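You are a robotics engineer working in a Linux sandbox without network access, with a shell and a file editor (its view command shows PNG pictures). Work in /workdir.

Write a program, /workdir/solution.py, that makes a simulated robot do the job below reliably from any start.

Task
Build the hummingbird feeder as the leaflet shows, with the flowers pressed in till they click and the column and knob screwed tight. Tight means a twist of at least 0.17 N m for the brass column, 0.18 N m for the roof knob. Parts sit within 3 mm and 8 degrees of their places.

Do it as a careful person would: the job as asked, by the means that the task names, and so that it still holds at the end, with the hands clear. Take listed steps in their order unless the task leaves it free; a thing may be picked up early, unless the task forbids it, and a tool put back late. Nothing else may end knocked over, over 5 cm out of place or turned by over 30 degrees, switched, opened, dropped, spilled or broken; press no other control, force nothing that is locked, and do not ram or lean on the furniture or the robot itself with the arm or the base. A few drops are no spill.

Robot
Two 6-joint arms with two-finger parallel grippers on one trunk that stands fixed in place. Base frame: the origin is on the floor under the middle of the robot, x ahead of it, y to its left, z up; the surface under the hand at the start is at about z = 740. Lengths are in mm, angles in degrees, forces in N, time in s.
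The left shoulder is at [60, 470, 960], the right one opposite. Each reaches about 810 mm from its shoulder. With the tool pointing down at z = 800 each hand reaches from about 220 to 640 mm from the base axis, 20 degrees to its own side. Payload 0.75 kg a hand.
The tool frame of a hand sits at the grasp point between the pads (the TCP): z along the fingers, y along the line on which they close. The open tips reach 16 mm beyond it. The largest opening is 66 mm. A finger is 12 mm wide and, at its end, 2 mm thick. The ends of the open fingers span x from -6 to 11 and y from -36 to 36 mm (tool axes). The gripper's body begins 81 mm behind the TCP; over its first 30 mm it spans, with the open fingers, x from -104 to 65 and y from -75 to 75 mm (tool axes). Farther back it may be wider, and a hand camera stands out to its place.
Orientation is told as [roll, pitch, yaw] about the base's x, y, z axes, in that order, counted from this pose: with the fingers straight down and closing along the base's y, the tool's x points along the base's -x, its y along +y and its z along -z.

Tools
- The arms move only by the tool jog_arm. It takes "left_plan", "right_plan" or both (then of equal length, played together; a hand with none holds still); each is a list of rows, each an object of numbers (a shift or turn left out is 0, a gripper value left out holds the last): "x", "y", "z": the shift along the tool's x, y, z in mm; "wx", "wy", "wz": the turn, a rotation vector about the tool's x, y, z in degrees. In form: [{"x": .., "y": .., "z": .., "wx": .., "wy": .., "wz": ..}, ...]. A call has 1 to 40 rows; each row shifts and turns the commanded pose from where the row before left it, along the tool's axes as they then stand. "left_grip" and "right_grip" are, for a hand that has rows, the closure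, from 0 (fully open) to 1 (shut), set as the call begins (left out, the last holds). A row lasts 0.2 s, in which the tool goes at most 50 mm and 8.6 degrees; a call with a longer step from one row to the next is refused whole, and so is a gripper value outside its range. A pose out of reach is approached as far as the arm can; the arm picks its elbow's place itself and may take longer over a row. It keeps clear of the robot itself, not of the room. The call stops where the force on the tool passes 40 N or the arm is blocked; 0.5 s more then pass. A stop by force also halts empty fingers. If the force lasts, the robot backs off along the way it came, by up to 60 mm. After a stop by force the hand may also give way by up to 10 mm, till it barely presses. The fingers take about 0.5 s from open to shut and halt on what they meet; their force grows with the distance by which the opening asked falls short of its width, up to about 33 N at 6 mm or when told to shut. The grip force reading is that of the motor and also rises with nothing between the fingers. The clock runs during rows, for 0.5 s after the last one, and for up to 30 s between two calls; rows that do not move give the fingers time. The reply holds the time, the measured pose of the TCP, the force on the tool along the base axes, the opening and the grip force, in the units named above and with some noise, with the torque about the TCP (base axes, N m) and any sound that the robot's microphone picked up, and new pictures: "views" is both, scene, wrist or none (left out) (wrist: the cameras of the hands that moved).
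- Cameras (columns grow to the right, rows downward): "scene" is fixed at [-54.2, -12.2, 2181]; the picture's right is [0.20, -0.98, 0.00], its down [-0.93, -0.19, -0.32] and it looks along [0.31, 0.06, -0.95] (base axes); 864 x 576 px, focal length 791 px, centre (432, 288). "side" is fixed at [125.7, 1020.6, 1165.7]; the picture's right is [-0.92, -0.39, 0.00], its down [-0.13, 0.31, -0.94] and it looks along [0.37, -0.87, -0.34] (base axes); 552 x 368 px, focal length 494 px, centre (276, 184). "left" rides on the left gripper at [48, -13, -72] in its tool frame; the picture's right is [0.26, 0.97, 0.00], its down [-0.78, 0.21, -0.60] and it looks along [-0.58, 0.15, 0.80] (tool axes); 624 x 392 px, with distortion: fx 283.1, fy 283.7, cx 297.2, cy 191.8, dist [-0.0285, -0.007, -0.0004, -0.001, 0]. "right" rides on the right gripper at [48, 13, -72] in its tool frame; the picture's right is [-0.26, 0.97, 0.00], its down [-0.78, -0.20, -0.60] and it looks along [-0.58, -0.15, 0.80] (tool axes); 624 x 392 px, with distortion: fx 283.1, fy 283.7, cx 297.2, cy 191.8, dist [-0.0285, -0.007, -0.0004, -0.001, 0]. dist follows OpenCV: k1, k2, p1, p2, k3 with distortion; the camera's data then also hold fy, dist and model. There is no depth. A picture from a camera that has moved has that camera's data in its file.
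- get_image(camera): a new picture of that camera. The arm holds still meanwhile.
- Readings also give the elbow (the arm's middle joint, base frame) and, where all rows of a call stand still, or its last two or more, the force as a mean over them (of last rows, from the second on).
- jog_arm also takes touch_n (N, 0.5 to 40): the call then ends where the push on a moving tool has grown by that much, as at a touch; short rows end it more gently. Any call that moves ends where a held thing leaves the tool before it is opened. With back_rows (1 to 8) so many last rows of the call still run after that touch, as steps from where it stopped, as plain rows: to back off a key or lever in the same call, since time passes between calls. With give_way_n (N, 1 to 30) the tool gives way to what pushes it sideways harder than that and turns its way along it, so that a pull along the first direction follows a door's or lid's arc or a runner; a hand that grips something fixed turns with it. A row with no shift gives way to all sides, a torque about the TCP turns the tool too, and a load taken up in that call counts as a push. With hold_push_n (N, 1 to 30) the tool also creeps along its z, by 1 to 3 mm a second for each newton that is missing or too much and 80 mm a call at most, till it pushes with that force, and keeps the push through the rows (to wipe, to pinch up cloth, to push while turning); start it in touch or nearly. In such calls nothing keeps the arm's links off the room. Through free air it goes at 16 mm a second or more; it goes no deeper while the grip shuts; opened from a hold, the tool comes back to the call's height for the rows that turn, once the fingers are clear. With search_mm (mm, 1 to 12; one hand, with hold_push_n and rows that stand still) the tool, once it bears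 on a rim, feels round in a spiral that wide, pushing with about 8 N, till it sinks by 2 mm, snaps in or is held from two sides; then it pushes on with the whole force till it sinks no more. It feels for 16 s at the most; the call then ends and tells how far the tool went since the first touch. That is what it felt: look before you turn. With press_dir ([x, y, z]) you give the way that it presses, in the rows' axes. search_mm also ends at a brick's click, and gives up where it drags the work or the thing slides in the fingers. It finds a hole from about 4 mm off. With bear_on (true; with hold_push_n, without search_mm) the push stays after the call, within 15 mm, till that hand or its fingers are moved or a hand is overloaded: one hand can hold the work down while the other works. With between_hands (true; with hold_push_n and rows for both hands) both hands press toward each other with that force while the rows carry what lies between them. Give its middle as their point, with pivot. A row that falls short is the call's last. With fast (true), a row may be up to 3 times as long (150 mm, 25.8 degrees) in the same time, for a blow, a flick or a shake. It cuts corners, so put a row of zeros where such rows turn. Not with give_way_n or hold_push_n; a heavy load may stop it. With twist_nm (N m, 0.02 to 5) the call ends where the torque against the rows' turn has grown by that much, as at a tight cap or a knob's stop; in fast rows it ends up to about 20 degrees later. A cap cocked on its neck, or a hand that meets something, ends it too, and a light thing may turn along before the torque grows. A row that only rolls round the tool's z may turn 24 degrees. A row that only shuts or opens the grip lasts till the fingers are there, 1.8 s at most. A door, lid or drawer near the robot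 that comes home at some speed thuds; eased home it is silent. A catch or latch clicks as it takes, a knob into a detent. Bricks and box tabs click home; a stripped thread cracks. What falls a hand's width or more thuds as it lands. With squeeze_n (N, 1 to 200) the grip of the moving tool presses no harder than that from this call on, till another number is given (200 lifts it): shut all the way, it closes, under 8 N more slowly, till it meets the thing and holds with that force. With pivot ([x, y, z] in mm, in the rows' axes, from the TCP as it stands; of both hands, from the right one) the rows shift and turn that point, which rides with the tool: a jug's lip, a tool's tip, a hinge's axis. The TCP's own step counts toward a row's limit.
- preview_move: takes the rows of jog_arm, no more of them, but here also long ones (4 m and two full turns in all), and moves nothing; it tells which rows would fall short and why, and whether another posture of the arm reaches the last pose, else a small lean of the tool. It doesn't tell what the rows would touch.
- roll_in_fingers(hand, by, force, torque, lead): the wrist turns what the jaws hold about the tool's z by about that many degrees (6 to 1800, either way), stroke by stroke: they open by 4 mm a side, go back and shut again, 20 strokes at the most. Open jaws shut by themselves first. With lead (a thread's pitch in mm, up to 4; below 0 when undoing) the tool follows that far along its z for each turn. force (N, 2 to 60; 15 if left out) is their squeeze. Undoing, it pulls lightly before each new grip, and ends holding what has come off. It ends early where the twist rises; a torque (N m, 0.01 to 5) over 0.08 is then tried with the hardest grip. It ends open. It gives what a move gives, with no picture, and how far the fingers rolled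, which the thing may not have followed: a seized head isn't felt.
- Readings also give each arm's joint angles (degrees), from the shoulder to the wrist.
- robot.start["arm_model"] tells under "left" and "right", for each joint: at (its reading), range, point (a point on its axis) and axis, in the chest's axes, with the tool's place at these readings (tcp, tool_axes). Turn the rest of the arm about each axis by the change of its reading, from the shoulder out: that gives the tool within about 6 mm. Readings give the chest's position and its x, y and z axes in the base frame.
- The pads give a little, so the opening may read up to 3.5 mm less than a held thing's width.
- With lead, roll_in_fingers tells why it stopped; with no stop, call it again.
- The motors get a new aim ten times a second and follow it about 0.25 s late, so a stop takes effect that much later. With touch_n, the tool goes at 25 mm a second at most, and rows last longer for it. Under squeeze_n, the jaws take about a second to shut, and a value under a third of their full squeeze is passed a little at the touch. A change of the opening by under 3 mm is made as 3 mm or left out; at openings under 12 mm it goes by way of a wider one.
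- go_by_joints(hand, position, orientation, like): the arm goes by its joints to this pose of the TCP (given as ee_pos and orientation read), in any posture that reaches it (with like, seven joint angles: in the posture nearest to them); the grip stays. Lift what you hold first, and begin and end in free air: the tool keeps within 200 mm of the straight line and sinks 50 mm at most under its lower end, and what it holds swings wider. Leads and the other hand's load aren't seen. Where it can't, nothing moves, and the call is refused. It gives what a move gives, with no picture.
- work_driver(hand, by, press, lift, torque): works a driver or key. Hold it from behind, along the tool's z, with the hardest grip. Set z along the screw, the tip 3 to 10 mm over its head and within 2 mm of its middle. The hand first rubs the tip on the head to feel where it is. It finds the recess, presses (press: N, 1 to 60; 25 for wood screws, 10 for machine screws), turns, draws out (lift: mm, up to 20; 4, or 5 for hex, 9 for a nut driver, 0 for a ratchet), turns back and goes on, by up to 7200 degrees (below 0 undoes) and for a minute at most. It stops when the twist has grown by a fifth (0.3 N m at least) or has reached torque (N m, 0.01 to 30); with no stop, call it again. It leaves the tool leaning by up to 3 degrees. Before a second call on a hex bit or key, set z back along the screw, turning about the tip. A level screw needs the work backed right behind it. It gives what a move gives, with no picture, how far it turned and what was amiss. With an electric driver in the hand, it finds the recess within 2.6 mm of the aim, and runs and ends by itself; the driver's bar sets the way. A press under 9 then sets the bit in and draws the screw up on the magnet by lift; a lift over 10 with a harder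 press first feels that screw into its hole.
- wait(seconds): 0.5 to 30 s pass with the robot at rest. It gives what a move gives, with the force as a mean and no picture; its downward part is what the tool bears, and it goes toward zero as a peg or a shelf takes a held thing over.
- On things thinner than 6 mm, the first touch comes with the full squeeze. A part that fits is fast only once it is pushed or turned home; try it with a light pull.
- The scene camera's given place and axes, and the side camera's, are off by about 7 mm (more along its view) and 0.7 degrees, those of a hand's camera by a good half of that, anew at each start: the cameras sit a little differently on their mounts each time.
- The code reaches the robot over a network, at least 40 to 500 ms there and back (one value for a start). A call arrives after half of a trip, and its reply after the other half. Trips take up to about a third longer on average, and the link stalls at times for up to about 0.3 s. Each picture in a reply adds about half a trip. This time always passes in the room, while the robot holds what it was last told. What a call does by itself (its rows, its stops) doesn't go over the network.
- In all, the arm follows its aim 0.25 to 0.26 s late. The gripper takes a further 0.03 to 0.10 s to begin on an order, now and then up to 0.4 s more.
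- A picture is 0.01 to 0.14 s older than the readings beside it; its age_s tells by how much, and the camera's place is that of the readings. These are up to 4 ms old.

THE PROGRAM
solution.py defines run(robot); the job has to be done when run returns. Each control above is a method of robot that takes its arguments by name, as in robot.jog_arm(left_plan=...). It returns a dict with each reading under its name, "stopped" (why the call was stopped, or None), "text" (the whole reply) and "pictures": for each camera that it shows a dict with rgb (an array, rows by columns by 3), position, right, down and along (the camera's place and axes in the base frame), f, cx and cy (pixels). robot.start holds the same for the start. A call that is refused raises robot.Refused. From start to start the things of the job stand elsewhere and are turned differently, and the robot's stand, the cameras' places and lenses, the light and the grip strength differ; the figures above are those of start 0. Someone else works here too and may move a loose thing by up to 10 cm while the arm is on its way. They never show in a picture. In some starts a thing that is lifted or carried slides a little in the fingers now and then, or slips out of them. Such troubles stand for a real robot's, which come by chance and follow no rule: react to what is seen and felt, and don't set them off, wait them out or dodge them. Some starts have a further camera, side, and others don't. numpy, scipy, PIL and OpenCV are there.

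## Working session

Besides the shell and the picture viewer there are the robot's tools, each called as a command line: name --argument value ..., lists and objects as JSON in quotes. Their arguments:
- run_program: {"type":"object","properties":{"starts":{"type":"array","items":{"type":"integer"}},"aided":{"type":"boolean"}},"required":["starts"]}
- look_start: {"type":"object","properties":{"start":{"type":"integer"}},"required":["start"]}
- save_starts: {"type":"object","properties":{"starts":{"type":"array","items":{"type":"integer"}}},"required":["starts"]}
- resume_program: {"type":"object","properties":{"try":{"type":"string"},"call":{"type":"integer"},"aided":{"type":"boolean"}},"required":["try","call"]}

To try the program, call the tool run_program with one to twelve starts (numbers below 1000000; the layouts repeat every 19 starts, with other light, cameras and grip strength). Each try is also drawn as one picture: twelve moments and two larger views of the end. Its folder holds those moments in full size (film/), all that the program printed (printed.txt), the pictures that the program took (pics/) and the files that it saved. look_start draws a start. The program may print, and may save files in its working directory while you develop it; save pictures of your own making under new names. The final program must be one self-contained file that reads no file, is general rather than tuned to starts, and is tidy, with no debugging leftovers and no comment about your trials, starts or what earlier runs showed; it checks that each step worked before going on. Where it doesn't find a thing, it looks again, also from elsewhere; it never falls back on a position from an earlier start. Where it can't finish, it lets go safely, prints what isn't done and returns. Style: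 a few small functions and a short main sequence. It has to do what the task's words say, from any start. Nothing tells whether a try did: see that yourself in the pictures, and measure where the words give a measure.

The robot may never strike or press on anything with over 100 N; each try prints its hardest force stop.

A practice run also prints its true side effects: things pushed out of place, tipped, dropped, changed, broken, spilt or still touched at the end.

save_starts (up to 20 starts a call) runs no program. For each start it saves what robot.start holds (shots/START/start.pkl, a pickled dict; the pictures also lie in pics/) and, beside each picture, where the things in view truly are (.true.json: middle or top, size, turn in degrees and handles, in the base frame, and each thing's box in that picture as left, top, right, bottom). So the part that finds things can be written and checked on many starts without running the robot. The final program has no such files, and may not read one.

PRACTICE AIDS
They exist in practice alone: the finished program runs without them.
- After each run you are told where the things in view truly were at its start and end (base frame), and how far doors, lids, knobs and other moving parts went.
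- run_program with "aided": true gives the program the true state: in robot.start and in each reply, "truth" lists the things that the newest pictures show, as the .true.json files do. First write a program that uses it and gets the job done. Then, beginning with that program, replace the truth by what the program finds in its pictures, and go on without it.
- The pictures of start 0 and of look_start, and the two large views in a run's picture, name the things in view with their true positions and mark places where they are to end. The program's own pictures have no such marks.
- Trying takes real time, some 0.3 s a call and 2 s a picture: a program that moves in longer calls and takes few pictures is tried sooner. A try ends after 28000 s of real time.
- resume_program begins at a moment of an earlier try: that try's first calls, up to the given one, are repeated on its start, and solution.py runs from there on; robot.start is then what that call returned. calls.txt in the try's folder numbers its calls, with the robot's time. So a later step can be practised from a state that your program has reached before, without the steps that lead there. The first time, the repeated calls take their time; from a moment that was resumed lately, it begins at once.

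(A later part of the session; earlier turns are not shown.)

```bash
cd /workdir; cat src/d_search.py src/e_paths.py
```

```text
from d_parts import *  # BUILD


# ---------------------------------------------------------------- finding things

CELL, STEP = 2.0, 3.0
XS, YS = np.arange(170, 720, CELL), np.arange(-700, 660, CELL)
RIM = 42  # cells that are left out at the grid's border


def likeness(rgb, colour):
    """How well colours agree with one, from 0 to 1, whatever the light."""
    rgb, colour = rgb + 8., colour + 8.
    total = rgb.sum(-1)
    off = ((rgb / total[..., None] - colour / colour.sum()) ** 2).sum(-1) / .06 ** 2 + (np.log(total / colour.sum()) / .5) ** 2
    return 1 / (1 + off / 2)


def layer(views, height):
    """Lays the views on a level plane: gives their mean colour, the edges that they agree on, and their number.

    An edge is a complex number with twice the angle of its normal.
    """
    count = colour = slope = np.float32(0)
    for view in views:
        H = view.lens @ inv(view.camera)[:3] @ [[0, CELL, XS[0]], [CELL, 0, YS[0]], [0, 0, TABLE + height], [0, 0, 1]]
        tone, seen = (cv2.warpPerspective(image, H, (len(YS), len(XS)), flags=cv2.INTER_LINEAR | cv2.WARP_INVERSE_MAP)
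                      for image in (view.tone, view.clear))
        seen[np.hypot(XS[:, None] - view.eye[0], YS - view.eye[1]) > 1.6 * (view.eye[2] - TABLE - height)] = 0
        change = cv2.merge([cv2.Sobel(tone, -1, 0, 1), cv2.Sobel(tone, -1, 1, 0)])
        strength = np.sqrt(cv2.blur(np.einsum('ijk,ijk->ij', change, change), (3, 3)) + 600)
        count, colour, slope = count + seen, colour + tone * seen[..., None], slope + change * (seen / strength)[..., None]
    share = 1 / np.maximum(count, 1).astype(np.float32)[..., None]
    return (colour * share) ** 2 / 255, (((slope[..., :3] + 1j * slope[..., 3:]) * share) ** 2).sum(2), count


def gather(stack, points, weights):
    """The weighted mean of a stack of layers at some points, for every place of these points' origin on the grid."""
    total = 0
    for (x, y, z), weight in zip(points, weights):
        i, j, k = RIM + round(x / CELL), RIM + round(y / CELL), int(np.clip(round((z - TABLE) / STEP), 0, len(stack) - 1))
        total = total + weight * stack[k][i:i + len(XS) - 2 * RIM, j:j + len(YS) - 2 * RIM]
    return total.real / len(points)


def fitness(kind, T, edges, colours):
    """How well a part's outline from above and its colour fit the layers, with the part at every cell of the grid."""
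    eye = apply(inv(T), 1e5 * UP)
    lines = np.concatenate([solid.edges(eye) for solid in kind.solids])
    level = (np.abs(lines[:, 3:] @ T[2, :3]) < .7) & (apply(T, lines[:, :3])[:, 2] < TABLE + 45)
    lines = lines[level & ~hidden(kind.solids, lines[:, :3], eye)]
    lines, core = lines[::1 + len(lines) // 70], kind.core[kind.core[:, 2] < 80][::1 + len(kind.core) // 20]
    along = (lines[:, 3:] @ T[:2, :3].T @ [1, -1j]).astype(np.complex64)
    around = ring(min(80, max(kind.radius, kind.height / 3) + 9), TABLE + 8, 12)
    return (gather(edges, apply(T, lines[:, :3]), -along ** 2)
            + gather(colours, apply(T, core), [1.2] * len(core)) - gather(colours, around, [1] * 12))


def guesses(kind, layers, height, count, taken):
    """Likely places of a part that aren't taken, some for each way it can lie; for each place, the poses to try there."""
    edges, colours = [edges for colour, edges, n in layers], [likeness(colour, kind.colour).astype(np.float32) for colour, edges, n in layers]
    groups = [[lift(rise) @ kind.resting(tilt, yaw) for rise in ((0, 8) if kind.small else (0,))
               for yaw in np.arange(0, 360 if tilt % 180 else 360 / (kind.sides or 360), 15)] for tilt in kind.tilts]
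    scores = [np.array([fitness(kind, T, edges, colours) for T in poses]) for poses in groups]
    cells = np.stack(np.meshgrid(XS[RIM:-RIM], YS[RIM:-RIM], height, indexing='ij'), -1)[:, :, 0]

    def tries(near):
        options = [(score[near].max(), pose(cells[near][score[near].argmax()]) @ T) for score, T in zip(np.concatenate(scores), sum(groups, []))]
        return [T for score, T in sorted(options, key=first, reverse=True)]

    def places(best):
        for _ in range(60):
            distance = norm(cells - cells.reshape(-1, 3)[best.argmax()], axis=2)
            best[distance < kind.radius + 6] = -1
            yield tries(distance < 13)

    for score in scores:
        yield from itertools.islice((poses for poses in places(score.max(0)) if not clash(Part(kind, poses[0]), taken())), count)


def colour_match(kind, T, views):
    core = apply(T, kind.core)
    found = [likeness(sample(view.rgb, view.project(core)[None])[0], kind.colour)[view.sees(core)] for view in views]
    return np.concatenate(found + [[0]]).mean()


def convincing(score, least, kind, T, views):
    """Whether a fit is good, or else fair and of the right colour."""
    return score > .62 or score > least and colour_match(kind, T, views) > .12


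def showing(views, kind, T):
    return [view for view in views if view.sees(apply(T, kind.core)).any() and norm(view.eye - T[:3, 3]) < 480]


def confirm(kind, T, views):
    """Fits a part to the views that show it; gives how well its edges and its colour agree, and its pose."""
    views, rock = showing(views, kind, T), 3 if kind.small or lean(T) > 2 else .5
    contrast, move = scan(kind.solids, T, views, shifts(8))
    score, T = fit(kind.solids, move @ T, pose(apply(move @ T, UP * kind.height / 2)), views, [3, 3, 2, rock, rock, 7])
    return score * np.sqrt(min(1, colour_match(kind, T, views) / .45) * min(1, contrast / (.2 if kind.small else .1))), T


def refit(kind, T, pivot, view, axes, spread, tips=(0,)):
    """Fits a part that may have shifted along two axes of a pivot, and tipped about its y axis; gives the score and the pose."""
    starts = []
    for yaw, tip in itertools.product((0, 15, -15, 30) if kind.sides > 4 else (0,), tips):
        guess, tipped = T @ spin('z', yaw), pivot @ spin('y', tip) @ inv(pivot)
        contrast, move = scan(kind.solids, tipped @ guess, [view], pivot @ shifts(7, axes) @ inv(pivot))
        starts.append((contrast - abs(tip) / 600, guess, twist(inv(pivot) @ move @ tipped @ pivot)))
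    fits = []
    for _, guess, start in [(0, T, 0)] + sorted(starts, key=first)[-5:]:
        score, found = fit(kind.solids, guess, pivot, [view], spread, start=start)
        fits.append((score - .015 * norm(twist(inv(pivot) @ found @ inv(guess) @ pivot) / spread), score, found))
    return max(fits, key=first)[1:]


def clash(part, others):
    """Whether a part would lie in the same place as one of the others."""
    inner = [apply(thing.pose, np.r_[thing.kind.core, np.outer(np.linspace(.1, .9, 7), UP * thing.kind.height)]) for thing in (part, *others)]
    return any(cKDTree(points).query(inner[0])[0].min() < 8 or norm(part.middle() - other.middle()) < other.kind.radius
               for other, points in zip(others, inner[1:]))


def identify(kind, poses, views):
    """The best fit from any of these poses, with its score."""
    views = showing(views, kind, poses[0])
    scans = sorted(((score, move @ T) for T in poses for score, move in [scan(kind.solids, T, views, shifts(10))]), key=first)
    best = max((confirm(kind, T, views) for score, T in scans[-4:]), key=first)
    for turn in [share / kind.sides for share in (120, 32) if kind.sides]:
        best = max([best] + [confirm(kind, best[1] @ spin('z', side * turn), views) for side in (-1, 1)], key=first)
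    return best


def propped(kind, T):
    """Poses of a large part that lies about at T, but on top of something."""
    tilted = [kind.resting(tilt, yaw) @ spin('z', -yaw) for tilt in (6, 12, 18, 24) for yaw in range(0, 360, 30)]
    level = [lift(rise) @ kind.resting(0, 0) for rise in (10, 19, 28)]
    return [pose([*T[:2, 3], 0]) @ P @ spin('z', bearing(T[:, 0]) + turn) for P in tilted + level for turn in (0, 30, 60)[:kind.sides or 1]]


def search(kinds, views, known=(), height=0):
    """Finds parts of these kinds that lie at this height over the table, away from the known parts."""
    masked, found = [without(view, known) for view in views], list(known)
    layers = [layer(masked, height + rise) for rise in np.arange(0, 46, STEP)]
    search.options = []  # DEV
    for kind in dict.fromkeys(kinds):
        options, wanted = [], kinds.count(kind)
        for poses in guesses(kind, layers, height, 2 + wanted, lambda: found + [Part(kind, T) for score, T in options]):
            options.append(identify(kind, poses, views))
            if sum(score > .65 for score, T in options) >= wanted:
                break
        if options and not kind.small and max(map(first, options)) < .6:
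            options += [identify(kind, propped(kind, T), views) for score, T in sorted(options, key=first)[-2:]]
        search.options += [(score, Part(kind, T)) for score, T in options]  # DEV
        for score, T in sorted(options, key=first, reverse=True):
            if wanted and score > .55 and not clash(Part(kind, T), found):
                found.append(Part(kind, T))
                found[-1].score = score  # DEV
                wanted -= 1
    return found[len(known):]


def without(view, parts):
    """The view with these parts covered up."""
    clear = view.clear.copy()
    for part, solid in ((part, solid) for part in parts for solid in part.kind.solids):
        pixels = view.project(apply(part.pose, solid.skin))
        if np.abs(pixels).max() < 2000:
            cv2.fillConvexPoly(clear, cv2.convexHull(pixels.astype(np.int32)), 0)
    view = copy.copy(view)
    view.clear = cv2.erode(clear, np.ones((7, 7)))
    return view


def clutter(views, parts):
    """Points on whatever else stands on the table: edges that the views agree on, and patches of strong colour."""
    views, heights = [without(view, parts) for view in views], np.arange(-9, 100, STEP)
    strength = np.array([np.abs(cv2.blur(edges.real, (3, 3)) + 1j * cv2.blur(edges.imag, (3, 3))) * (count > 2.5) - 1 / np.maximum(count, 1)
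                         for colour, edges, count in (layer(views, height) for height in heights)], np.float32)
    colour, edges, count = layer(views, 8)
    vivid = np.ptp(colour, axis=2) * (count > 1.5)
    vivid = cv2.morphologyEx(np.uint8(vivid > 42 + np.percentile(vivid[count > 3.5], 35)), cv2.MORPH_OPEN, np.ones((4, 4)))
    k, i, j = np.nonzero((strength > .25) & (strength >= maximum_filter(strength, (9, 1, 1))))
    points, strength, votes = np.c_[XS[i], YS[j], TABLE + heights[k]], strength[k, i, j], 0
    kept = (heights[k] > 12) & (cv2.distanceTransform(1 - vivid, cv2.DIST_L2, 3)[i, j] * CELL < heights[k] - 12)
    for view in views:
        u, v = np.clip(view.project(points), 0, view.size - 1).astype(int).T
        best = np.zeros_like(view.clear)
        np.maximum.at(best, (v, u), strength)
        votes = votes + view.clear[v, u] * np.where(strength > .85 * cv2.dilate(best, np.ones((3, 3)))[v, u], 1, -1.5)
    points, (i, j) = points[kept & (votes >= 3)], np.nonzero(vivid[::2, ::2])
    return np.r_[points[cKDTree(points).query_ball_point(points, 7, return_length=True) >= 7], np.c_[XS[2 * i], YS[2 * j], 0 * i + TABLE + 7]]
from d_search import *  # BUILD


# ---------------------------------------------------------------- finding a way

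USUAL = np.array([0, 0, 90, 0, 60, 0])
CRUISE = 800.0  # the loose parts are lower than this


def heading(arm, point, tilt=0.0, swing=0.0, roll=0.0):
    """The tool at a point: tilted from straight down to point away from the shoulder, swung sideways, rolled about itself."""
    point = np.array(point, float)
    return pose(point) @ spin('z', bearing(point - arm.shoulder) + swing) @ spin('y', -tilt) @ DOWN @ spin('z', roll + swing)


def facing(arm, point, distance, *angles):
    """The pose from which the hand's camera sees a point well."""
    return heading(arm, point, *angles) @ pose([.3 * distance, 0, -distance])


def steady(q):
    """Whether the wrist is well away from being straight and from the shoulder's axis, where small moves take large turns."""
    wrist = apply(forward(0 * UP, q), -HAND * UP)
    return q[4] > 15 and abs(q[3]) < 100 and norm(wrist[:2]) > 110


def strain(arm, T):
    """How awkward a pose is for an arm: 0 if it is easy, infinite if it is out of reach."""
    spare = arm.reach_left(T)
    if spare < 7 or T[2, 2] > -.3:
        return np.inf
    q = arm.solve(T, USUAL)
    if (q < LOWEST).any() or (q > HIGHEST).any() or not steady(q):
        return np.inf
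    return max(0, 45 - spare) ** 2 / 60 + max(0, 35 - q[4]) + max(0, abs(q[5]) - 60) / 10 + max(0, abs(q[3]) - 45) / 10


class Room:
    """What a moving hand has to keep away from."""

    def __init__(self, job, arm, but=None):
        self.arm, self.wall, self.floor, self.failed = arm, job.wall, job.floor, job.failed
        self.things = cKDTree(np.concatenate([job.clutter] + [part.points() for part in job.loose + job.built if part not in (arm.load, arm.other.load, but)]))
        self.partner = cKDTree(arm.other.points(arm.other.q))

    def gap(self, points):
        return min(60, self.things.query(points, distance_upper_bound=60)[0].min())

    def wall_gap(self, points):
        """The room left to the leaflets, which lean back, and to the robot's stand."""
        x, z = points[:, 0], points[:, 2]
        return min((self.wall + .25 * (z - TABLE) - x).min(), np.maximum(x - 200, z - 880).min())

    def gaps(self, points):
        """The room left to the things, the other arm, the floor of this move and the walls."""
        return np.array([self.gap(points), min(90, self.partner.query(points, distance_upper_bound=90)[0].min()) - 25,
                         points[:, 2].min() - self.floor, self.wall_gap(points)])

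    def hardship(self, T, width, above):
        """How awkward and how cramped it is for the hand to come down to a pose, and whether that has failed before."""
        cost = strain(self.arm, T)
        if cost == np.inf:
            return cost
        tips, body = apply(T, fingers(width)), self.arm.points(self.arm.solve(T, USUAL), whole=False)
        near = [min(self.gap(points), points[:, 2].min() - TABLE + spare) for points, spare in ((tips, 9), (body, 5))]
        return (max(cost, strain(self.arm, lift(above) @ T)) + 1.5 * max(0, 11 - near[0]) ** 2 + .2 * max(0, 26 - near[1]) ** 2
                + .2 * max(0, 10 - self.wall_gap(body)) ** 2 + 25 * sum(norm((T - F) * [70, 70, 70, 1]) < 25 for F in self.failed))

    def raised(self, T, height, pull):
        """A pose at this height over T, drawn toward the shoulder as far as the reach demands and by `pull` more."""
        T = lift(max(0, height - T[2, 3])) @ T
        wrist = T[:3, 3] - HAND * T[:3, 2] - self.arm.shoulder
        excess = norm(wrist[:2]) - np.sqrt((STRETCH - 15) ** 2 - wrist[2] ** 2)
        return pose(-unit(wrist * [1, 1, 0]) * (max(0, excess) + pull)) @ T

    def way(self, goal):
        """Joint angles that lead from where the arm is to a pose."""
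        arm, start, found = self.arm, self.arm.tool(), []
        if arm.reach_left(goal) < 0 or goal[2, 2] > -.2:
            raise NoWay(f'the {arm.side} hand does not reach that far')
        end = arm.solve(goal, USUAL)
        enough = np.minimum(25, np.minimum(self.gaps(arm.points(arm.q)), self.gaps(arm.points(end))) - 2)
        for pulls, height in itertools.product(((0, 0), (0, 80), (80, 0), (90, 90), (180, 180)), (0, 880, 940, 1000, 1060, 1120)):
            over = [self.raised(T, height, pull) for T, pull in zip((start, goal), pulls)]
            stops = [arm.q, arm.solve(over[0]), arm.solve(over[1], end), end]
            if (height or any(pulls)) and not all(map(steady, stops[1:3])):
                continue
            path = [q for a, b in zip(stops, stops[1:]) for q in np.linspace(a, b, 2 + int(np.abs((b - a) * [1, 1, 1, .5, .5, .4]).max() / 3))[1:]]
            found.append(((self.gaps(np.concatenate([arm.points(q) for q in path])) - enough).min(), path))
            if found[-1][0] >= 0:
                break
        spare, path = max(found, key=first)
        if spare < -10:
            raise NoWay(f'no free way for the {arm.side} hand')
        return path


# ---------------------------------------------------------------- choosing grasps and places

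TILTS = np.arange(-180, 180, 5)
RELAY = 40  # the cost of putting a part down to grip it anew


def turned(T, sides):
    return [T @ spin('z', angle) for angle in np.arange(0, 360, 360 / (sides or 24))]


def facets(kind, T):
    """A part's frame, turned about its axis in all the ways in which the fingers can close along y."""
    if kind.lying and 25 < lean(T) < 160:
        return turned(T @ spin('z', bearing(T[2, :2])), 2)
    return [T @ spin('z', angle) for angle in kind.faces]


def lane(job, sites):
    """The foot's way from where it is to each of these sites."""
    now = job.foot.pose[:2, 3]
    return now + np.linspace(0, 1, 15)[:, None, None] * (sites - now)


def leeway(job, kind, spots, sites):
    """How much farther than needed a part at these spots is from the feeder at these sites, and from its way there."""
    to_site, to_lane = norm(spots - sites, axis=1), norm(spots - lane(job, sites), axis=2)
    size = max(kind.radius, kind.height / 2)
    needed = {MOAT: 105, SPACER: 110, PERCH: 146}.get(kind, 130 if kind.small else kind.radius + 86)
    return np.minimum(to_site - needed, to_lane.min(0) + 1 - np.minimum(size + 72, np.maximum(to_lane[0], size + 60)))


def building_site(job):
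    """Where the feeder is best built: both hands reach it, one of them from straight above, and little is in the way."""
    sites = np.array([job.foot.pose[:2, 3], *itertools.product(np.arange(job.edge + 65, job.wall - 75, 5), range(-200, 201, 5))])
    far = np.array([norm(sites - arm.shoulder[:2], axis=1) for arm in job.arms])
    room = cKDTree(job.clutter[:, :2]).query(lane(job, sites))[0]
    cost = (np.maximum(0, far.min(0) - 512) ** 2 / 8 + np.maximum(0, far.max(0) - 630) ** 2 / 100
            + norm((sites - sites[0]) * [5 if job.covered() else 1, 1], axis=1) / 10 + 3 * np.maximum(0, np.minimum(72, room[0]) - room.min(0)) ** 2)
    for part in job.beside():
        spare = leeway(job, part.kind, part.middle()[:2], sites)
        cost += np.where(spare < 0, 20 - 3 * spare if job.covered() else 20 if part.kind is FLOWER else 30, np.maximum(0, 15 - spare) / 2)
    print('  site', sites[0], '->', sites[cost.argmin()], far[:, cost.argmin()].round(), cost.min().round(), 'room', room[:, cost.argmin()].min().round())  # DEV
    return sites[cost.argmin()]


def free_places(job, part, tilt, step):
    """Poses in which a part can be put down at this tilt: for every step of its turn, two near each arm."""
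    kind, places = part.kind, []
    others = cKDTree(np.concatenate([job.clutter] + [other.points() for other in job.loose + job.built if other is not part])[:, :2])
    spots = np.array(list(itertools.product(np.arange(job.edge, job.wall, 10), range(-450, 451, 10))))
    for T in (kind.resting(tilt, yaw) for yaw in range(0, 360, step)):
        axis = spots[:, None] + apply(T, np.outer([.15, .5, .85], kind.height * UP))[:, :2]
        room = np.min([others.query(axis)[0], axis[..., 0] - job.edge + 8, job.wall - axis[..., 0] - 10], axis=(0, 2)) - kind.radius
        room = np.minimum(room, leeway(job, kind, spots, job.site[None]) + 5)
        for arm in job.arms:
            merit = np.minimum(room, 50) - norm(spots - job.site, axis=1) / 12 - np.maximum(0, norm(spots - arm.shoulder[:2], axis=1) - 500) / 4
            merit[room < 12] = -np.inf
            for _ in range(2 if tilt else 3):
                if merit.max() > -np.inf:
                    places.append(pose([*spots[merit.argmax()], 0]) @ T)
                    merit[norm(spots - spots[merit.argmax()], axis=1) < 80] = -np.inf
    return places


def rests(job, part, tilts):
    """Ways to put a part down at these tilts, each given as the frames in which it can be gripped there."""
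    return [facets(part.kind, T) if tilt else turned(T, 12) for tilt in tilts for T in free_places(job, part, tilt, 45 if tilt else 360)]


def plan(job, part, goals, above, preference=lambda tilts: abs(tilts) / 5):
    """The arm to take a part with, the tool's poses for taking it and for delivering it, and whether that is at one of the goals.

    If no grasp serves well both where the part lies and at a goal, it is first brought to a free place on the table.
    """
    kind, rooms = part.kind, [Room(job, arm, but=part) for arm in job.arms]

    def costs(frames, above):
        table = np.array([[[room.hardship(F @ part.grasp(tilt), part.width + 9, above) for F in frames] for tilt in TILTS] for room in rooms])
        return table.min(2), np.array(frames)[table.argmin(2)]

    (here, frames), (there, ends) = costs(facets(kind, part.pose), 40), costs(goals, above)
    there += preference(TILTS)
    routes = [(here + there, ends)]
    if (here + there).min() > here.min() + there.min() + RELAY and part in job.loose:
        stops = [costs(rest, 35) for rest in rests(job, part, {0, kind.lying * (lean(part.pose) > 25)})]
        onward = [(cost + there).min() for cost, stop in stops]
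        onward = [min([last] + [(cost + other).min() + RELAY + rest for (other, _), rest in zip(stops, onward)]) for (cost, _), last in zip(stops, onward)]
        routes += [(here + cost + RELAY + rest, stop) for (cost, stop), rest in zip(stops, onward)]
    total, goals = min(routes, key=lambda route: route[0].min())
    best = np.unravel_index(total.argmin(), total.shape)
    if total[best] > 400:
        raise Trouble(f'no way to grasp the {kind.name}')
    arm, grasp = job.arms[best[0]], part.grasp(TILTS[best[1]])
    print('  plan', kind.name, arm.side, 'tilt', TILTS[best[1]], 'final' if goals is ends else 'RELAY', goals[best][:3, 3].round(), 'cost %.0f here %.0f' % (total[best], here[best]))  # DEV
    return arm, frames[best] @ grasp, goals[best] @ grasp, goals is ends


def vantages(job, arm, point, distance, tilts, side):
    """The best poses from which this arm looks at a point, swung about so far to one side, with the hand clear of everything."""
    room, options = Room(job, arm), []
    for tilt, swing, back in itertools.product(tilts, range(-60, 61, 15), (0, 40, 90, 160, 250)):
        T = facing(arm, point, distance + back, tilt, swing, -swing)
        if strain(arm, T) < np.inf:
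            options.append((strain(arm, T) + (swing - side) ** 2 / 80 + back / 3 + 2 * max(0, 30 - room.gaps(arm.points(arm.solve(T, USUAL))).min()), T))
    return [T for cost, T in sorted(options, key=first)[:6]]
```

```bash
cd /workdir; cat src/f_job.py
```

```text
from e_paths import *  # BUILD


# ---------------------------------------------------------------- knowing where things are

SURVEY = [((400, -30), 20, 0, 0), ((490, 70), 27, 28, 55), ((340, 110), 20, -90, -60), ((400, 200), 18, 75, 100), ((520, 260), 27, -22, -30),
          ((350, 330), -10, 0, -100), ((450, 400), 24, -65, 40), ((500, 500), 21, 45, -45), ((360, 500), -8, 0, 10)]


class Job:
    """The arms, and what is known of the table: the parts, loose or built into the feeder, and what else stands there."""

    def __init__(self, robot):
        self.robot = robot
        self.arms = left, right = Arm(robot, 'left'), Arm(robot, 'right')
        left.other, right.other = right, left
        self.loose, self.built, self.clutter = [], [], np.zeros((1, 3))
        self.foot = self.busy = None  # busy is the part that was last reached for
        self.site = np.zeros(2)
        self.edge, self.wall, self.floor = 300.0, 590.0, 915.0
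        self.slot = []  # where the busy part is to go: poses up its post or hole and on top of that, in the foot's frame
        self.flowers = []  # the poses of those that have clicked, in the cover's frame
        self.failed = []  # poses of the tool from which a step went wrong

    def travel(self, arm, T, **options):
        for _ in range(3):
            if np.abs(arm.sag()).max() > 1.7:
                print('  rebase', arm.side, arm.sag().round(1))  # DEV
                arm.aim = arm.q + arm.slack
            arm.jog(arm.rows(Room(self, arm).way(T)), **options)
            if norm(arm.miss(T)[:3]) < 25:
                return
            print('  travel miss', arm.miss(T).round())  # DEV
        raise Trouble(f'the {arm.side} hand did not get there')

    def park(self, arm):
        T = heading(arm, (330, .9 * arm.shoulder[1], 1020))
        if norm(arm.miss(T)) > 40:
            self.travel(arm, T)

    def look_at(self, arm, point, distance, tilts, side=0):
        """A view of a point from this arm, in a list that is empty if it can't get there."""
        for T in vantages(self, arm, point, distance, tilts, side):
            with contextlib.suppress(NoWay):
                self.travel(arm, T)
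                return [arm.look()]
        print('  no view from', arm.side)  # DEV
        return []

    def watch(self, arm, point):
        """Views of a point from two sides."""
        return [view for side in (-45, 45) for view in self.look_at(arm, point, 120, [45, 55], side)]

    def survey(self, offset=0):
        """Views of the whole table."""
        views = []
        for arm in self.arms:
            self.park(arm.other)
            side = np.sign(arm.shoulder[1])
            for (x, y), tilt, swing, roll in SURVEY:
                T = facing(arm, (x - offset, side * (y + offset), TABLE), 270, tilt, side * swing, side * roll)
                while Room(self, arm).gap(apply(T, fingers(OPEN))) < 30:
                    T = T @ lift(-20)
                self.travel(arm, T)
                views.append(arm.look())
        return views

    def take_stock(self, views):
        """Finds all the parts, and sets the heights so that they stand on the table."""
        parts = search(KINDS, views)
        if len(parts) < len(KINDS):
            return False
        sag = np.median([part.pose[2, 3] for part in parts if part.kind.radius > 30]) - TABLE
        for arm in self.arms:
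            arm.errors[14] -= sag
        for view in views:
            view.locate()
        for part in parts:
            part.pose = lift(-sag) @ part.pose
        self.foot, self.built, self.loose = parts[0], parts[:1], parts[1:]
        self.clutter, self.floor = clutter(views, parts), CRUISE
        self.edge = min(part.middle()[0] for part in parts) - 20
        self.wall = max(part.points()[:, 0].max() for part in parts) + 20
        return True

    def covered(self):
        """Whether the parts leave no place to grip the post."""
        return len(self.built) > 3

    def on_site(self):
        """Whether the foot stands where the feeder is to be built, and while it can be turned, with a corner of its post ahead."""
        return norm(self.foot.pose[:2, 3] - self.site) < 12 and (self.covered() or abs(wrap(bearing(self.foot.pose[:, 0]) - 45, 90)) < 20)

    def beside(self):
        """The loose parts other than those that rest on the feeder."""
        return [part for part in self.loose if norm((part.middle() - self.foot.middle())[:2]) > FOOT.radius + 2]

    def badly_placed(self):
        """Whether the feeder has got too far from the shoulders, or too near to a loose part."""
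        here = self.foot.pose[:2, 3]
        near, far = sorted(norm(here - arm.shoulder[:2]) for arm in self.arms)
        cramped = any(leeway(self, part.kind, part.middle()[:2], here[None]) < -22 for part in self.beside())
        return cramped or near > (534 if self.covered() else 526) or far > 710

    def next_part(self, kind):
        """The loose part of this kind that is nearest to the feeder."""
        return min((part for part in self.loose if part.kind is kind), key=lambda part: norm(part.middle() - self.foot.middle()))

    def line_up(self, shift=HERE):
        """Sets the feeder's parts upright on one axis, each at its level; gives them as one shape."""
        x, y = (shift @ self.foot.pose)[:2, 3]
        for part in self.built:
            part.pose = pose([x, y, TABLE + part.level], bearing((shift @ part.pose)[:, 0]) * UP)
        return [Placed(solid, part.pose) for part in self.built for solid in part.kind.solids]

    def track(self, views, play=1.0, reach=7):
        """Corrects the poses of the feeder's parts and of the load, as the hand of the first view sees them; gives their scores."""
        arm = views[0].arm
        load = [(arm.load.kind.solids, views[0].tool @ arm.hold)] if arm.load else []
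        tools = [view.tool if view.arm is arm else view.other_hand[1] for view in views]
        self.line_up(scan(self.line_up(), HERE, views, shifts(reach), load)[1])
        axis = lift(self.built[-1].level) @ pose(self.foot.pose[:3, 3])

        def place(x):
            (slip, *moves), own = x[:-4 * len(self.built)].reshape(-1, 6), x[-4 * len(self.built):].reshape(-1, 4)
            whole, *others = (axis @ untwist(move) @ inv(axis) for move in moves)
            poses = [whole @ part.pose @ pose(play[:3], spin('z', play[3])[:3, :3]) for part, play in zip(self.built, own)]
            holds = [PAD @ untwist(slip) @ inv(PAD) @ arm.hold for _ in load]
            return [[other @ T for T in poses + [tool @ hold for hold in holds]] for other, tool in zip([HERE] + others, tools)]

        spread = [1, .4, 1, .5, 1.5, .5] + [3, 3, 1.2, .2, .2, 2] + [2, 2, 1.5, .25, .25, .25] * len(views[1:]) + [.25, .25, .3, 2.5] * len(self.built)
        spread[-2] = play
        x, scores = adjust([part.kind.solids for part in self.built] + [solids for solids, T in load], views, place, spread)
        print('  track', x[6:12], 'other', *[x[6 * k + 6:6 * k + 9] for k in range(1, len(views))], 'hold', x[:6] if load else '', 'top', x[-4:].round(1), scores)  # DEV
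        if np.sort(scores[:len(self.built)])[-2:].mean() < .4:
            raise Trouble('the feeder is not where it was')
        poses = place(x)[0]
        for part, T in zip(self.built, poses):
            part.pose = T
        if load:
            arm.hold = inv(views[0].tool) @ poses[-1]
        return scores

    def track_turned(self, views):
        """The same, after the topmost part has been turned."""
        self.line_up()
        top = self.built[-1]
        if top.kind.sides > 4:
            yaws = turned(top.pose, 4 * top.kind.sides)[:4]
            top.pose = max((fit(top.kind.solids, T, T, views[:1], [1.5, 1.5, 1.5, .2, .2, 6]) for T in yaws), key=first)[1]
        return self.track(views, play=2)

    def check_top(self, views):
        """Makes sure that the topmost part is at its level."""
        score, top = self.track_turned(views)[-1], self.built[-1]
        print('  top', round(score, 2), round(colour_match(top.kind, top.pose, views), 2), (top.pose[2, 3] - self.foot.pose[2, 3] - top.level).round(1))  # DEV
        if not convincing(score, .3, top.kind, top.pose, views) or top.pose[2, 3] - self.foot.pose[2, 3] - top.level > 3:
            raise Trouble(f'the {top.kind.name} does not sit at its place')

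    def add(self, part, level, views):
        """Counts a part as built in, if it is seen to be at its level."""
        self.built.append(part)
        part.level = level
        try:
            self.check_top(views)
        except Trouble:
            self.built.pop()
            raise
        self.loose.remove(part)

    def engaged(self, T):
        """Whether the busy part, at this pose, is on its post or in its hole."""
        return any(norm((self.foot.pose @ place - T)[:3, 3]) < 4.5 for place in self.slot[:-1]) and lean(T) < 15

    def views_round(self, point, distance, angles):
        """Views of a point from each arm that is near enough, at these tilts and swings."""
        views = []
        for arm in self.arms:
            if not arm.load and (arm.other.load or norm((point - arm.shoulder)[:2]) < 760):
                self.park(arm.other)
                views += [view for tilt, side in angles for view in self.look_at(arm, point, distance, [tilt, tilt + 10], side)]
        if not views:
            raise Trouble('no hand gets a view')
        return views

    def find_feeder(self):
        """Looks for the feeder round where it was."""
        views, solids = self.views_round(self.foot.middle(), 230, [(35, -25), (35, 25)]), self.line_up()
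        near = [pose([x, y, 0]) for x, y in itertools.product(range(-120, 121, 24), repeat=2)]
        near = sorted(((score, shift @ T) for T in near for score, shift in [scan(solids, T, views, shifts(15))]), key=first)[-3:]
        axis = self.foot.pose
        score, shift = max((fit(solids, T @ axis @ spin('z', yaw) @ inv(axis), T @ axis, views, [5, 5, .1, .1, .1, 8], sigmas=(5, 4, 3, 2, 1.5, 1, 1))
                            for score, T in near for yaw in range(-30, 31, 15)), key=first)
        print('  found feeder', (shift @ axis)[:3, 3], twist(shift)[5].round(), round(score, 2))  # DEV
        if score > .35:
            self.line_up(shift)
        self.track(views)

    def spot(self, part, views):
        """The pose of a part in these views, if they show it: where it was, in its slot, on the table, or astray on the cover."""
        score, T = max((confirm(part.kind, T, views) for T in [part.pose] + [self.foot.pose @ T for T in self.slot]), key=first)
        print('  as expected?', round(score, 2), T[:3, 3])  # DEV
        if score > (.45 if self.engaged(T) else .55):
            return T
        others = [other for other in self.loose if other is not part and part.kind.small]
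        found = search([part.kind], views, others + self.built)
        print('  table', [(round(s, 2), p.middle().round()) for s, p in search.options])  # DEV
        cover = next((other for other in self.built if other.kind.name == 'cover'), None)
        if cover and part.kind.small and not found:
            flowers = [Part(FLOWER, cover.pose @ seat) for seat in self.flowers]
            found = [stray for stray in search([part.kind], views, others + flowers, cover.level + 5)
                     if norm((stray.middle() - cover.middle())[:2]) < cover.kind.radius]
        print('  found', [(p.kind.name, p.pose[:3, 3], round(lean(p.pose)), round(p.score, 2)) for p in found],)  # DEV
        return lift(max(0, TABLE - 1 - found[0].points()[:, 2].min())) @ found[0].pose if found else None

    def find(self, part):
        """Looks for a part round where it was last, round the feeder, and all over the table."""
        places = [part.middle()] * int(norm((part.middle() - self.foot.middle())[:2]) > 60) + [self.built[-1].middle()]
        close = (self.views_round(place, 200, [(0, 0), (30, -45), (30, 45)]) for place in places)
        for views in itertools.chain(close, map(self.survey, (0, 20))):
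            self.shots = views  # DEV
            T = self.spot(part, views)
            if T is not None:
                part.pose = T
                return
        raise Trouble(f'the {part.kind.name} is nowhere to be seen')
```

```bash
cd /workdir; cat src/g_steps.py src/h_build.py
```

```text
from f_job import *  # BUILD


# ---------------------------------------------------------------- handling parts

def nearest(poses, T):
    """The pose that is turned most like T."""
    return min(poses, key=lambda other: norm((other - T)[:3, :3]))


def look_closely(job, arm, part):
    view, kind = arm.look(), part.kind
    if part in job.built:
        return job.track([view])
    score, T = refit(kind, part.pose, pose(part.middle()), view, (0, 1), [4, 4, .7, .5, .5, 5])
    print('  seen', twist(inv(part.pose) @ T), round(score, 2), round(colour_match(kind, T, [view]), 2))  # DEV
    if not convincing(score, .45, kind, T, [view]):
        raise Trouble(f'the {kind.name} is not where it was')
    part.pose = T


def reach_for(job, arm, part, T):
    """Looks at a part from close by, and brings the open fingers round it, at about the pose T; gives that pose as corrected."""
    job.busy, facet = part, max(facets(part.kind, part.pose), key=lambda F: F[:3, 1] @ T[:3, 1])
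    back = next((back for back in (65, 50, 40) if strain(arm, T @ lift(-back)) < np.inf), 30)
    job.park(arm.other)
    job.travel(arm, T @ lift(-back), opening=OPEN)
    look_closely(job, arm, part)
    T = nearest(facets(part.kind, part.pose), facet) @ inv(facet) @ T
    roomy = part.kind.small and not part.handle and Room(job, arm, but=part).gap(apply(T, fingers(part.width + 20))) > 8
    job.failed.append(T)
    arm.move(T @ lift(-25), opening=part.width + (20 if roomy else 9))
    arm.settle(T @ lift(-25), 1.2, 4)
    for back, across, height in ((14, 1.5, 4), (0, .8, 1.5)):
        arm.move(T @ lift(-back), step=6)
        if norm(arm.settle(T @ lift(-back), across, height)) > 6:
            raise Trouble(f'something keeps the fingers from the {part.kind.name}')
    return T


def take_hold(job, arm, part, T):
    """Grips a part; gives its pose in the tool's frame, as it was meant to be."""
    T = reach_for(job, arm, part, T)
    arm.grip(0)
    print('  gripped', arm.width, arm.miss(T)[:3])  # DEV
    hold = inv(T) @ part.pose
    arm.load, arm.hold, arm.clicks = part, untwist(twist(inv(arm.tool()) @ T) * [1, 0, 1, 0, 1, 0]) @ hold, 0
    check_width(arm)
    job.failed.pop()
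    return hold


def check_width(arm):
    if not -5.5 < arm.width - arm.load.width < 3.5:
        raise Trouble(f'the {arm.load.kind.name} is not in the fingers')


def check_hold(arm, least=.28):
    """Looks at how the load sits in the fingers; gives that view."""
    check_width(arm)
    view, pad = arm.look(), arm.tool() @ PAD
    score, T = refit(arm.load.kind, arm.tool() @ arm.hold, pad, view, (0, 2), [2, .6, 2, .5, 3, .5], tips=range(-32, 33, 8))
    print('  hold', twist(inv(pad) @ T @ inv(arm.hold) @ PAD), round(score, 2), arm.width)  # DEV
    if score < least:
        raise Trouble(f'the {arm.load.kind.name} has shifted in the fingers')
    arm.hold = inv(arm.tool()) @ T
    return view


def withdraw(arm):
    arm.move(arm.tool() @ lift(-min(45, arm.reach_left(arm.tool()) * 1.8)), step=15)
    arm.grip(OPEN)


def release(arm):
    """Opens the fingers a little, and draws them back."""
    if arm.load:
        arm.load.pose, arm.load = arm.tool() @ arm.hold, None
    arm.grip(arm.width + 11)
    withdraw(arm)


def peck(arm, T, depth):
    """Sets the load down lightly at T; gives the height at which it came to rest. If it didn't sink this deep, it is raised again."""
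    arm.settle(lift(4) @ T, .6, tries=4)
    hover = arm.aim
    arm.move(lift(-2) @ T, step=2)
    heights = [arm.miss(T)[2]]
    log = [arm.miss(T)[:3].round(1)]  # DEV
    while heights[-1] > -depth and (len(heights) < 4 or heights[-2] - heights[-1] > .7) and arm.force()[2] < 14:
        arm.press(2.5)
        heights.append(arm.miss(T)[2])
        log.append(arm.miss(T)[:3].round(1))  # DEV
    print('   peck', *log, arm.force())  # DEV
    check_width(arm)
    if heights[-1] > -depth:
        arm.steer(hover + arm.yielding(4 * UP))
    return heights[-1]


def feel_in(arm, T, depth):
    """Pecks round T in a spiral; tells whether the load went in."""
    arm.move(lift(6) @ T, step=4)
    rise = 0
    for k in range(10):
        height = peck(arm, pose(.5 * k ** .5 * spin('z', 137.5 * k)[:3, 0] + rise * UP) @ T, depth)
        rise += max(0, height)
        if height <= -depth or rise > 8:
            break
    return height <= -depth


def set_down(job, arm, goal):
    """Puts the load on the table."""
    part = arm.load
    job.travel(arm, lift(35) @ goal @ inv(arm.hold))
    check_hold(arm, least=0)
    T = goal @ inv(arm.hold)
    arm.settle(lift(8) @ T, 1.2, 3)
    for height in (2, -1, -4):
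        arm.move(lift(height) @ T, step=2)
        if arm.miss(T)[2] > height + 2:
            break
    print('  set down', arm.miss(T), arm.force())  # DEV
    release(arm)
    part.pose = lift(goal[2, 3] - part.pose[2, 3]) @ part.pose


def put_aside(job, arm):
    """Puts the load down on a free place, or back where it was."""
    kind, room = arm.load.kind, Room(job, arm)
    places = [T for tilt in {0, kind.lying} for T in free_places(job, arm.load, tilt, 20 if tilt else 360)]
    goals = [arm.load.pose] + [goal for T in places for goal in turned(T, 12)]
    set_down(job, arm, min(goals, key=lambda goal: room.hardship(goal @ inv(arm.hold), arm.width + 10, 35)))


def pick_up(job, part, goals, above):
    """Lifts a part; gives the arm, where to bring it, and whether that is one of the goals."""
    arm, T, end, final = plan(job, part, goals, above)
    goal = end @ take_hold(job, arm, part, T)
    arm.move(lift(45) @ arm.tool())
    check_width(arm)
    return arm, goal, final


def pull_free(job, part):
    """Slides the lying column by its stud away from anything that leaves no room for a finger."""
    room, failures = Room(job, job.arms[0], but=part), sum(norm(T[:3, 3] - part.middle()) < 35 for T in job.failed)
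    if room.gap(apply(part.pose, [part.grip * UP])) > 25 + 4 * failures:
        return
    shifts = [shift for shift in ring(30, 0, 12) if shift[0] > min(0, job.edge + 15 - part.middle()[0])]
    shift = max(shifts, key=lambda shift: sum(room.gap(part.points() + share * shift) for share in (.3, .6, 1)))
    print('  pull free', room.gap(apply(part.pose, [part.grip * UP])), shift)  # DEV
    with part.held_at(73, 7):
        arm, T, _, _ = plan(job, part, facets(COLUMN, part.pose), 10)
        take_hold(job, arm, part, T)
        T = pose(shift) @ arm.tool()
        arm.move(T, step=3)
        arm.settle(T, 3, 3, tries=3)
        release(arm)


def fetch(job, part, goals, above):
    """Takes a part so that it can be brought to one of the goals; gives the arm and that goal."""
    if part.kind is COLUMN and lean(part.pose) > 45:
        pull_free(job, part)
    for _ in range(5):
        upturned = part.upturned
        arm, goal, final = pick_up(job, part, sum(rests(job, part, [100]), []) if upturned else goals, 35 if upturned else above)
        if final and not upturned:
            return arm, goal
        set_down(job, arm, goal)
        if upturned:
            job.find(part)
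    raise Trouble(f'the {part.kind.name} does not come to hand')


def insert(job, part, base, seats, entries, depth):
    """Brings a part over one of some seats on a part of the feeder, and gets it in this deep at each height where they meet.

    Gives the arm and the seat.
    """
    if job.engaged(part.pose):
        arm, T, _, _ = plan(job, part, [part.pose], 10)
        take_hold(job, arm, part, T)
        return arm, nearest(seats, inv(base.pose) @ part.pose)
    arm, goal = fetch(job, part, [lift(8) @ base.pose @ seat for seat in seats], entries[-1] + 28)
    seat = nearest(seats, inv(base.pose) @ goal)
    job.slot = [inv(job.foot.pose) @ base.pose @ lift(height) @ seat for height in [*range(0, entries[-1] - 4, 5), entries[-1]]]
    job.travel(arm, lift(entries[-1] + 36) @ base.pose @ seat @ inv(arm.hold))
    for _ in range(3):
        views = [check_hold(arm)] + job.watch(arm.other, (base.pose @ seat)[:3, 3] + (entries[-1] + 10) * UP)
        job.shots = views  # DEV
        job.track(views)
        seat = nearest(seats, inv(base.pose) @ arm.tool() @ arm.hold)
        T = base.pose @ seat @ inv(arm.hold)
        arm.settle(lift(entries[-1] + 28) @ T, 1.2, 4)
        if all(feel_in(arm, lift(entry) @ T, depth) for entry in entries):
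            return arm, seat
        arm.move(lift(entries[-1] + 36) @ T, step=5)
    raise Trouble(f'the {part.kind.name} does not go in')


def drag(arm, goal):
    """Slides what the hand grips over the table."""
    for _ in range(40):
        miss = -arm.miss(goal @ inv(arm.hold))
        print('   drag', miss.round(1), arm.force(), arm.width)  # DEV
        if norm(miss[:2]) < 4 and abs(miss[5]) < 3:
            break
        check_width(arm)
        share = min(.8, 25 / norm(miss[:2]), 12 / abs(miss[5]))
        arm.push([*miss[:2] * share, min(0, miss[2] + 2) / 2], miss[5] * share * UP, step=4)
    arm.slack = np.zeros(6)
    arm.push(arm.tool()[:3, 3] - arm.tool(arm.aim)[:3, 3] + 5 * UP, step=5)


def slide_by_post(job):
    """Slides the foot, which is too heavy to carry, to its site, with a corner of the post ahead."""
    arm, T, end, _ = plan(job, job.foot, facets(FOOT, pose([*job.site, TABLE], 45 * UP)), 10, lambda tilts: abs(tilts - 30))
    goal = end @ take_hold(job, arm, job.foot, T)
    start = arm.tool()
    for _ in range(12):
        if arm.force()[2] < -8 or arm.miss(start)[2] > 2:
            break
        arm.push(4 * UP)
    drag(arm, goal)
    return arm


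def wire_grasp(job, perch, shift):
    """The arm and the tool's pose for moving the feeder by its perch ring, as nearly in line with the shift as can be."""
    options = []
    for room in (Room(job, arm, but=perch) for arm in job.arms):
        for angle, tilt, roll in itertools.product((angle for angle in range(0, 360, 15) if angle % 90), (36, 42, 50), (-90, 90)):
            F = perch.pose @ spin('z', angle)
            T = F @ pose([-75.4, 0, 3]) @ spin('y', -tilt) @ DOWN @ spin('z', roll) @ inv(PAD)
            askew = wrap(bearing(F[:, 0]) - bearing(shift), 180) ** 2 / 10 + 20 * (F[:3, 0] @ shift > 0)
            options.append((room.hardship(T, 15, 0) + strain(room.arm, T @ lift(-50)) + strain(room.arm, pose(shift) @ T) + askew, room.arm, T))
    cost, arm, T = min(options, key=first)
    print('  wire grasp', arm.side, round(cost), 'tilt', round(180 - lean(T)), 'heading', round(bearing(T[:, 2])), 'shift', shift, round(bearing(shift)), arm.solve(T, USUAL).round())  # DEV
    if cost > 400:
        raise Trouble('no way to grasp the perch ring')
    return arm, T


def slide_by_ring(job):
    """Slides the feeder some way toward its site, once the parts cover the post."""
    perch, shift = job.built[3], np.r_[job.site - job.foot.pose[:2, 3], 0]
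    shift /= 1 + norm(shift) // 60
    arm, T = wire_grasp(job, perch, shift)
    with perch.held_at(3, 6):
        take_hold(job, arm, perch, T)
        drag(arm, pose(shift) @ perch.pose)
    return arm


def slide(job):
    """Slides the feeder toward its site, and sees where it has got to."""
    arm = slide_by_ring(job) if job.covered() else slide_by_post(job)
    job.line_up(arm.tool() @ arm.hold @ inv(arm.load.pose))
    arm.load = None
    release(arm)
    job.track([arm.look()] + job.look_at(arm.other, apply(job.foot.pose, 130 * UP), 120, [40]), reach=30)
from g_steps import *  # BUILD


# ---------------------------------------------------------------- the steps of the leaflet

PITCH = 1.25
TIGHT = .36  # N m as read, of which the wrist's friction takes a part


def look_round(job):
    for offset in (0, 20, -15):
        views = job.survey(offset)
        if calibrate(job.arms, views) and job.take_stock(views):
            job.views = views  # DEV
            return
    raise Trouble('not all parts were found')


def place_foot(job):
    """Clears a site at which a hand can screw from straight above, and slides the foot there with all that is on it."""
    job.site = building_site(job)
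    for part in job.beside():
        if not job.covered() and leeway(job, part.kind, part.middle()[:2], job.site[None]) < 0:
            goals = sum(rests(job, part, [part.kind.lying * (lean(part.pose) > 25)]), [])
            set_down(job, *fetch(job, part, goals, 35))
    for _ in range(5):
        if job.on_site():
            return
        slide(job)
    raise Trouble('the foot is not at its site')


def put_on(job, kind, level, entries=(STUD, POST)):
    """Lowers a part with a hole to its level, past the heights at which it meets a stud or the post."""
    part = job.next_part(kind)
    arm, seat = insert(job, part, job.foot, turned(lift(level), 4 * (kind.sides == 4)), [round(entry - level) for entry in entries], 3)
    T = job.foot.pose @ seat @ inv(arm.hold)
    T, height = pose([*arm.miss(T)[:2], 0]) @ T, arm.miss(T)[2]
    body = apply(inv(arm.hold), BODY)
    low = max(1, STUD + 6 - level - body[norm(body[:, :2], axis=1) < 20, 2].min(initial=999))
    for height in np.linspace(height, low, 2 + int(abs(height - low) / 25))[1:]:
        arm.move(lift(height) @ T, step=5)
    print('  lowered', round(low), arm.miss(T), arm.force())  # DEV
    release(arm)
    job.add(part, level, [arm.look(), arm.other.look()])


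def press_in(job, port):
    """Presses a flower into a port of the cover until it clicks."""
    part, cover = job.next_part(FLOWER), job.built[-1]
    arm, seat = insert(job, part, cover, turned(pose([*port, -7]), 0), [12], 7)
    resting, T = arm.aim, arm.tool()
    try:
        for _ in range(14):
            if not arm.clicks:
                check_width(arm)
                arm.press(3.5)
                print('   press', arm.miss(T)[:3], arm.force())  # DEV
    finally:
        if arm.clicks:
            job.loose.remove(part)
            job.flowers.append(seat)
            cover.kind = cover.kind.with_flower(port)
    arm.steer(resting)
    release(arm)
    if not arm.clicks:
        raise Trouble('the flower does not click')


def wound_back(arm, part):
    """The tool's pose on a part's axis from which the wrist has half a turn ahead of it."""
    grasps = [F @ part.grasp(0) @ pose([PAD[0, 3], 0, 0]) for F in facets(part.kind, part.pose)]
    return min(grasps, key=lambda T: abs(arm.solve(T, USUAL)[5] + 90))


def tighten(arm):
    """Turns on in small steps with the hardest grip; tells whether it is tight. The whole feeder may turn before TIGHT is read."""
    arm.grip(0)
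    twists = [0, 0, 0]
    while len(twists) < 36 and np.mean(twists[-3:]) < TIGHT:
        arm.roll(3)
        twists.append(arm.twist())
    print('   tighten', np.round(twists[3:], 2))  # DEV
    return len(twists) < 36 or np.mean(twists[-6:]) > .75 * TIGHT


def screw_down(job, level):
    """Screws the topmost part down to its level, half a turn at a time, and tightens it."""
    part, snug = job.built[-1], False
    arm = min(job.arms, key=lambda arm: norm(part.pose[:2, 3] - arm.shoulder[:2]))
    reach_for(job, arm, part, wound_back(arm, part))
    for _ in range(24):
        start, tight = arm.q[5], snug and tighten(arm)
        if not snug:
            arm.grip(0, squeeze=12)
            arm.roll(180, twist_nm=.12)
        print('   stroke', (arm.q[5] - start).round(), (arm.tool() @ lift(8))[:3, 3] - part.pose[:3, 3], arm.width, arm.twist().round(2))  # DEV
        snug = bool(arm.reply['stopped']) or arm.twist() > .15
        part.level = max(level, part.level - PITCH * (arm.q[5] - start) / 360)
        arm.grip(part.width + 11)
        if tight:
            withdraw(arm)
            part.level = level
            return job.check_top([arm.look()] + job.look_at(arm.other, part.middle(), 120, [45, 55]))
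        arm.roll(-90 - arm.q[5])
        job.track_turned([arm.look()])
        arm.settle(wound_back(arm, part), 1, 2, tries=4)
    raise Trouble(f'the {part.kind.name} does not get tight')


STEPS = [('foot', place_foot), ('ant moat', put_on, MOAT, 18), ('spacer', put_on, SPACER, 52), ('perch ring', put_on, PERCH, 86),
         ('basin', put_on, BASIN, 106), ('cover', put_on, COVER, 134), *[('flower', press_in, port) for port in PORTS],
         ('column', put_on, COLUMN, 160, [STUD]), ('screwing the column', screw_down, 154), ('roof', put_on, ROOF, 192, [221]),
         ('knob', put_on, KNOB, 233, [238]), ('screwing the knob', screw_down, 226)]


# ---------------------------------------------------------------- the main sequence

def back_off(job):
    """Takes both hands out of the way, letting go of what is in the feeder."""
    for arm in job.arms:
        if arm.load and (arm.load in job.built or arm.width < arm.load.width - 6 or job.engaged(arm.tool() @ arm.hold)):
            arm.load = None
        if not arm.load and arm.tool()[2, 3] < TABLE + 270:
            (release if arm.squeezing() else withdraw)(arm)
        arm.move(lift(np.clip(TABLE + 290 - arm.tool()[2, 3], 0, 60)) @ arm.tool(), step=10, opening=None if arm.load else OPEN)


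def empty_hands(job):
    for arm in job.arms:
        if arm.load:
            job.park(arm.other)
            put_aside(job, arm)


def attempt(job, step, *details):
    """Does a step; after trouble, looks where things are now and tries again."""
    job.slot, loose = [], len(job.loose)
    for tries in range(7):
        try:
            if tries:
                back_off(job)
                job.find_feeder()
                empty_hands(job)
                if job.busy in job.loose:
                    job.find(job.busy)
            if step is not place_foot and tries < 5 and job.badly_placed():
                place_foot(job)
            return step(job, *details)
        except Trouble as trouble:
            print('Trouble:', trouble)
            print('TROUBLE at call', job.robot.n)  # DEV
            if len(job.loose) < loose:
                return attempt(job, back_off)
    raise Trouble('this step keeps going wrong')


def clear_hands(job):
    for _ in range(4):
        try:
            back_off(job)
            empty_hands(job)
            for arm in job.arms:
                job.park(arm)
            return
        except Trouble as trouble:
            print('Trouble:', trouble)


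def run(robot):
    job, steps = Job(robot), list(STEPS)
    try:
        look_round(job)
        save(job, 'survey')  # DEV
        while steps:
            attempt(job, *steps[0][1:])
            steps.pop(0)
            save(job, len(STEPS) - len(steps))  # DEV
        print('The feeder is built.')
    except Trouble as trouble:
        print(f'Giving up, as {trouble}. Not done:', ', '.join(step[0] for step in steps))
    clear_hands(job)
```

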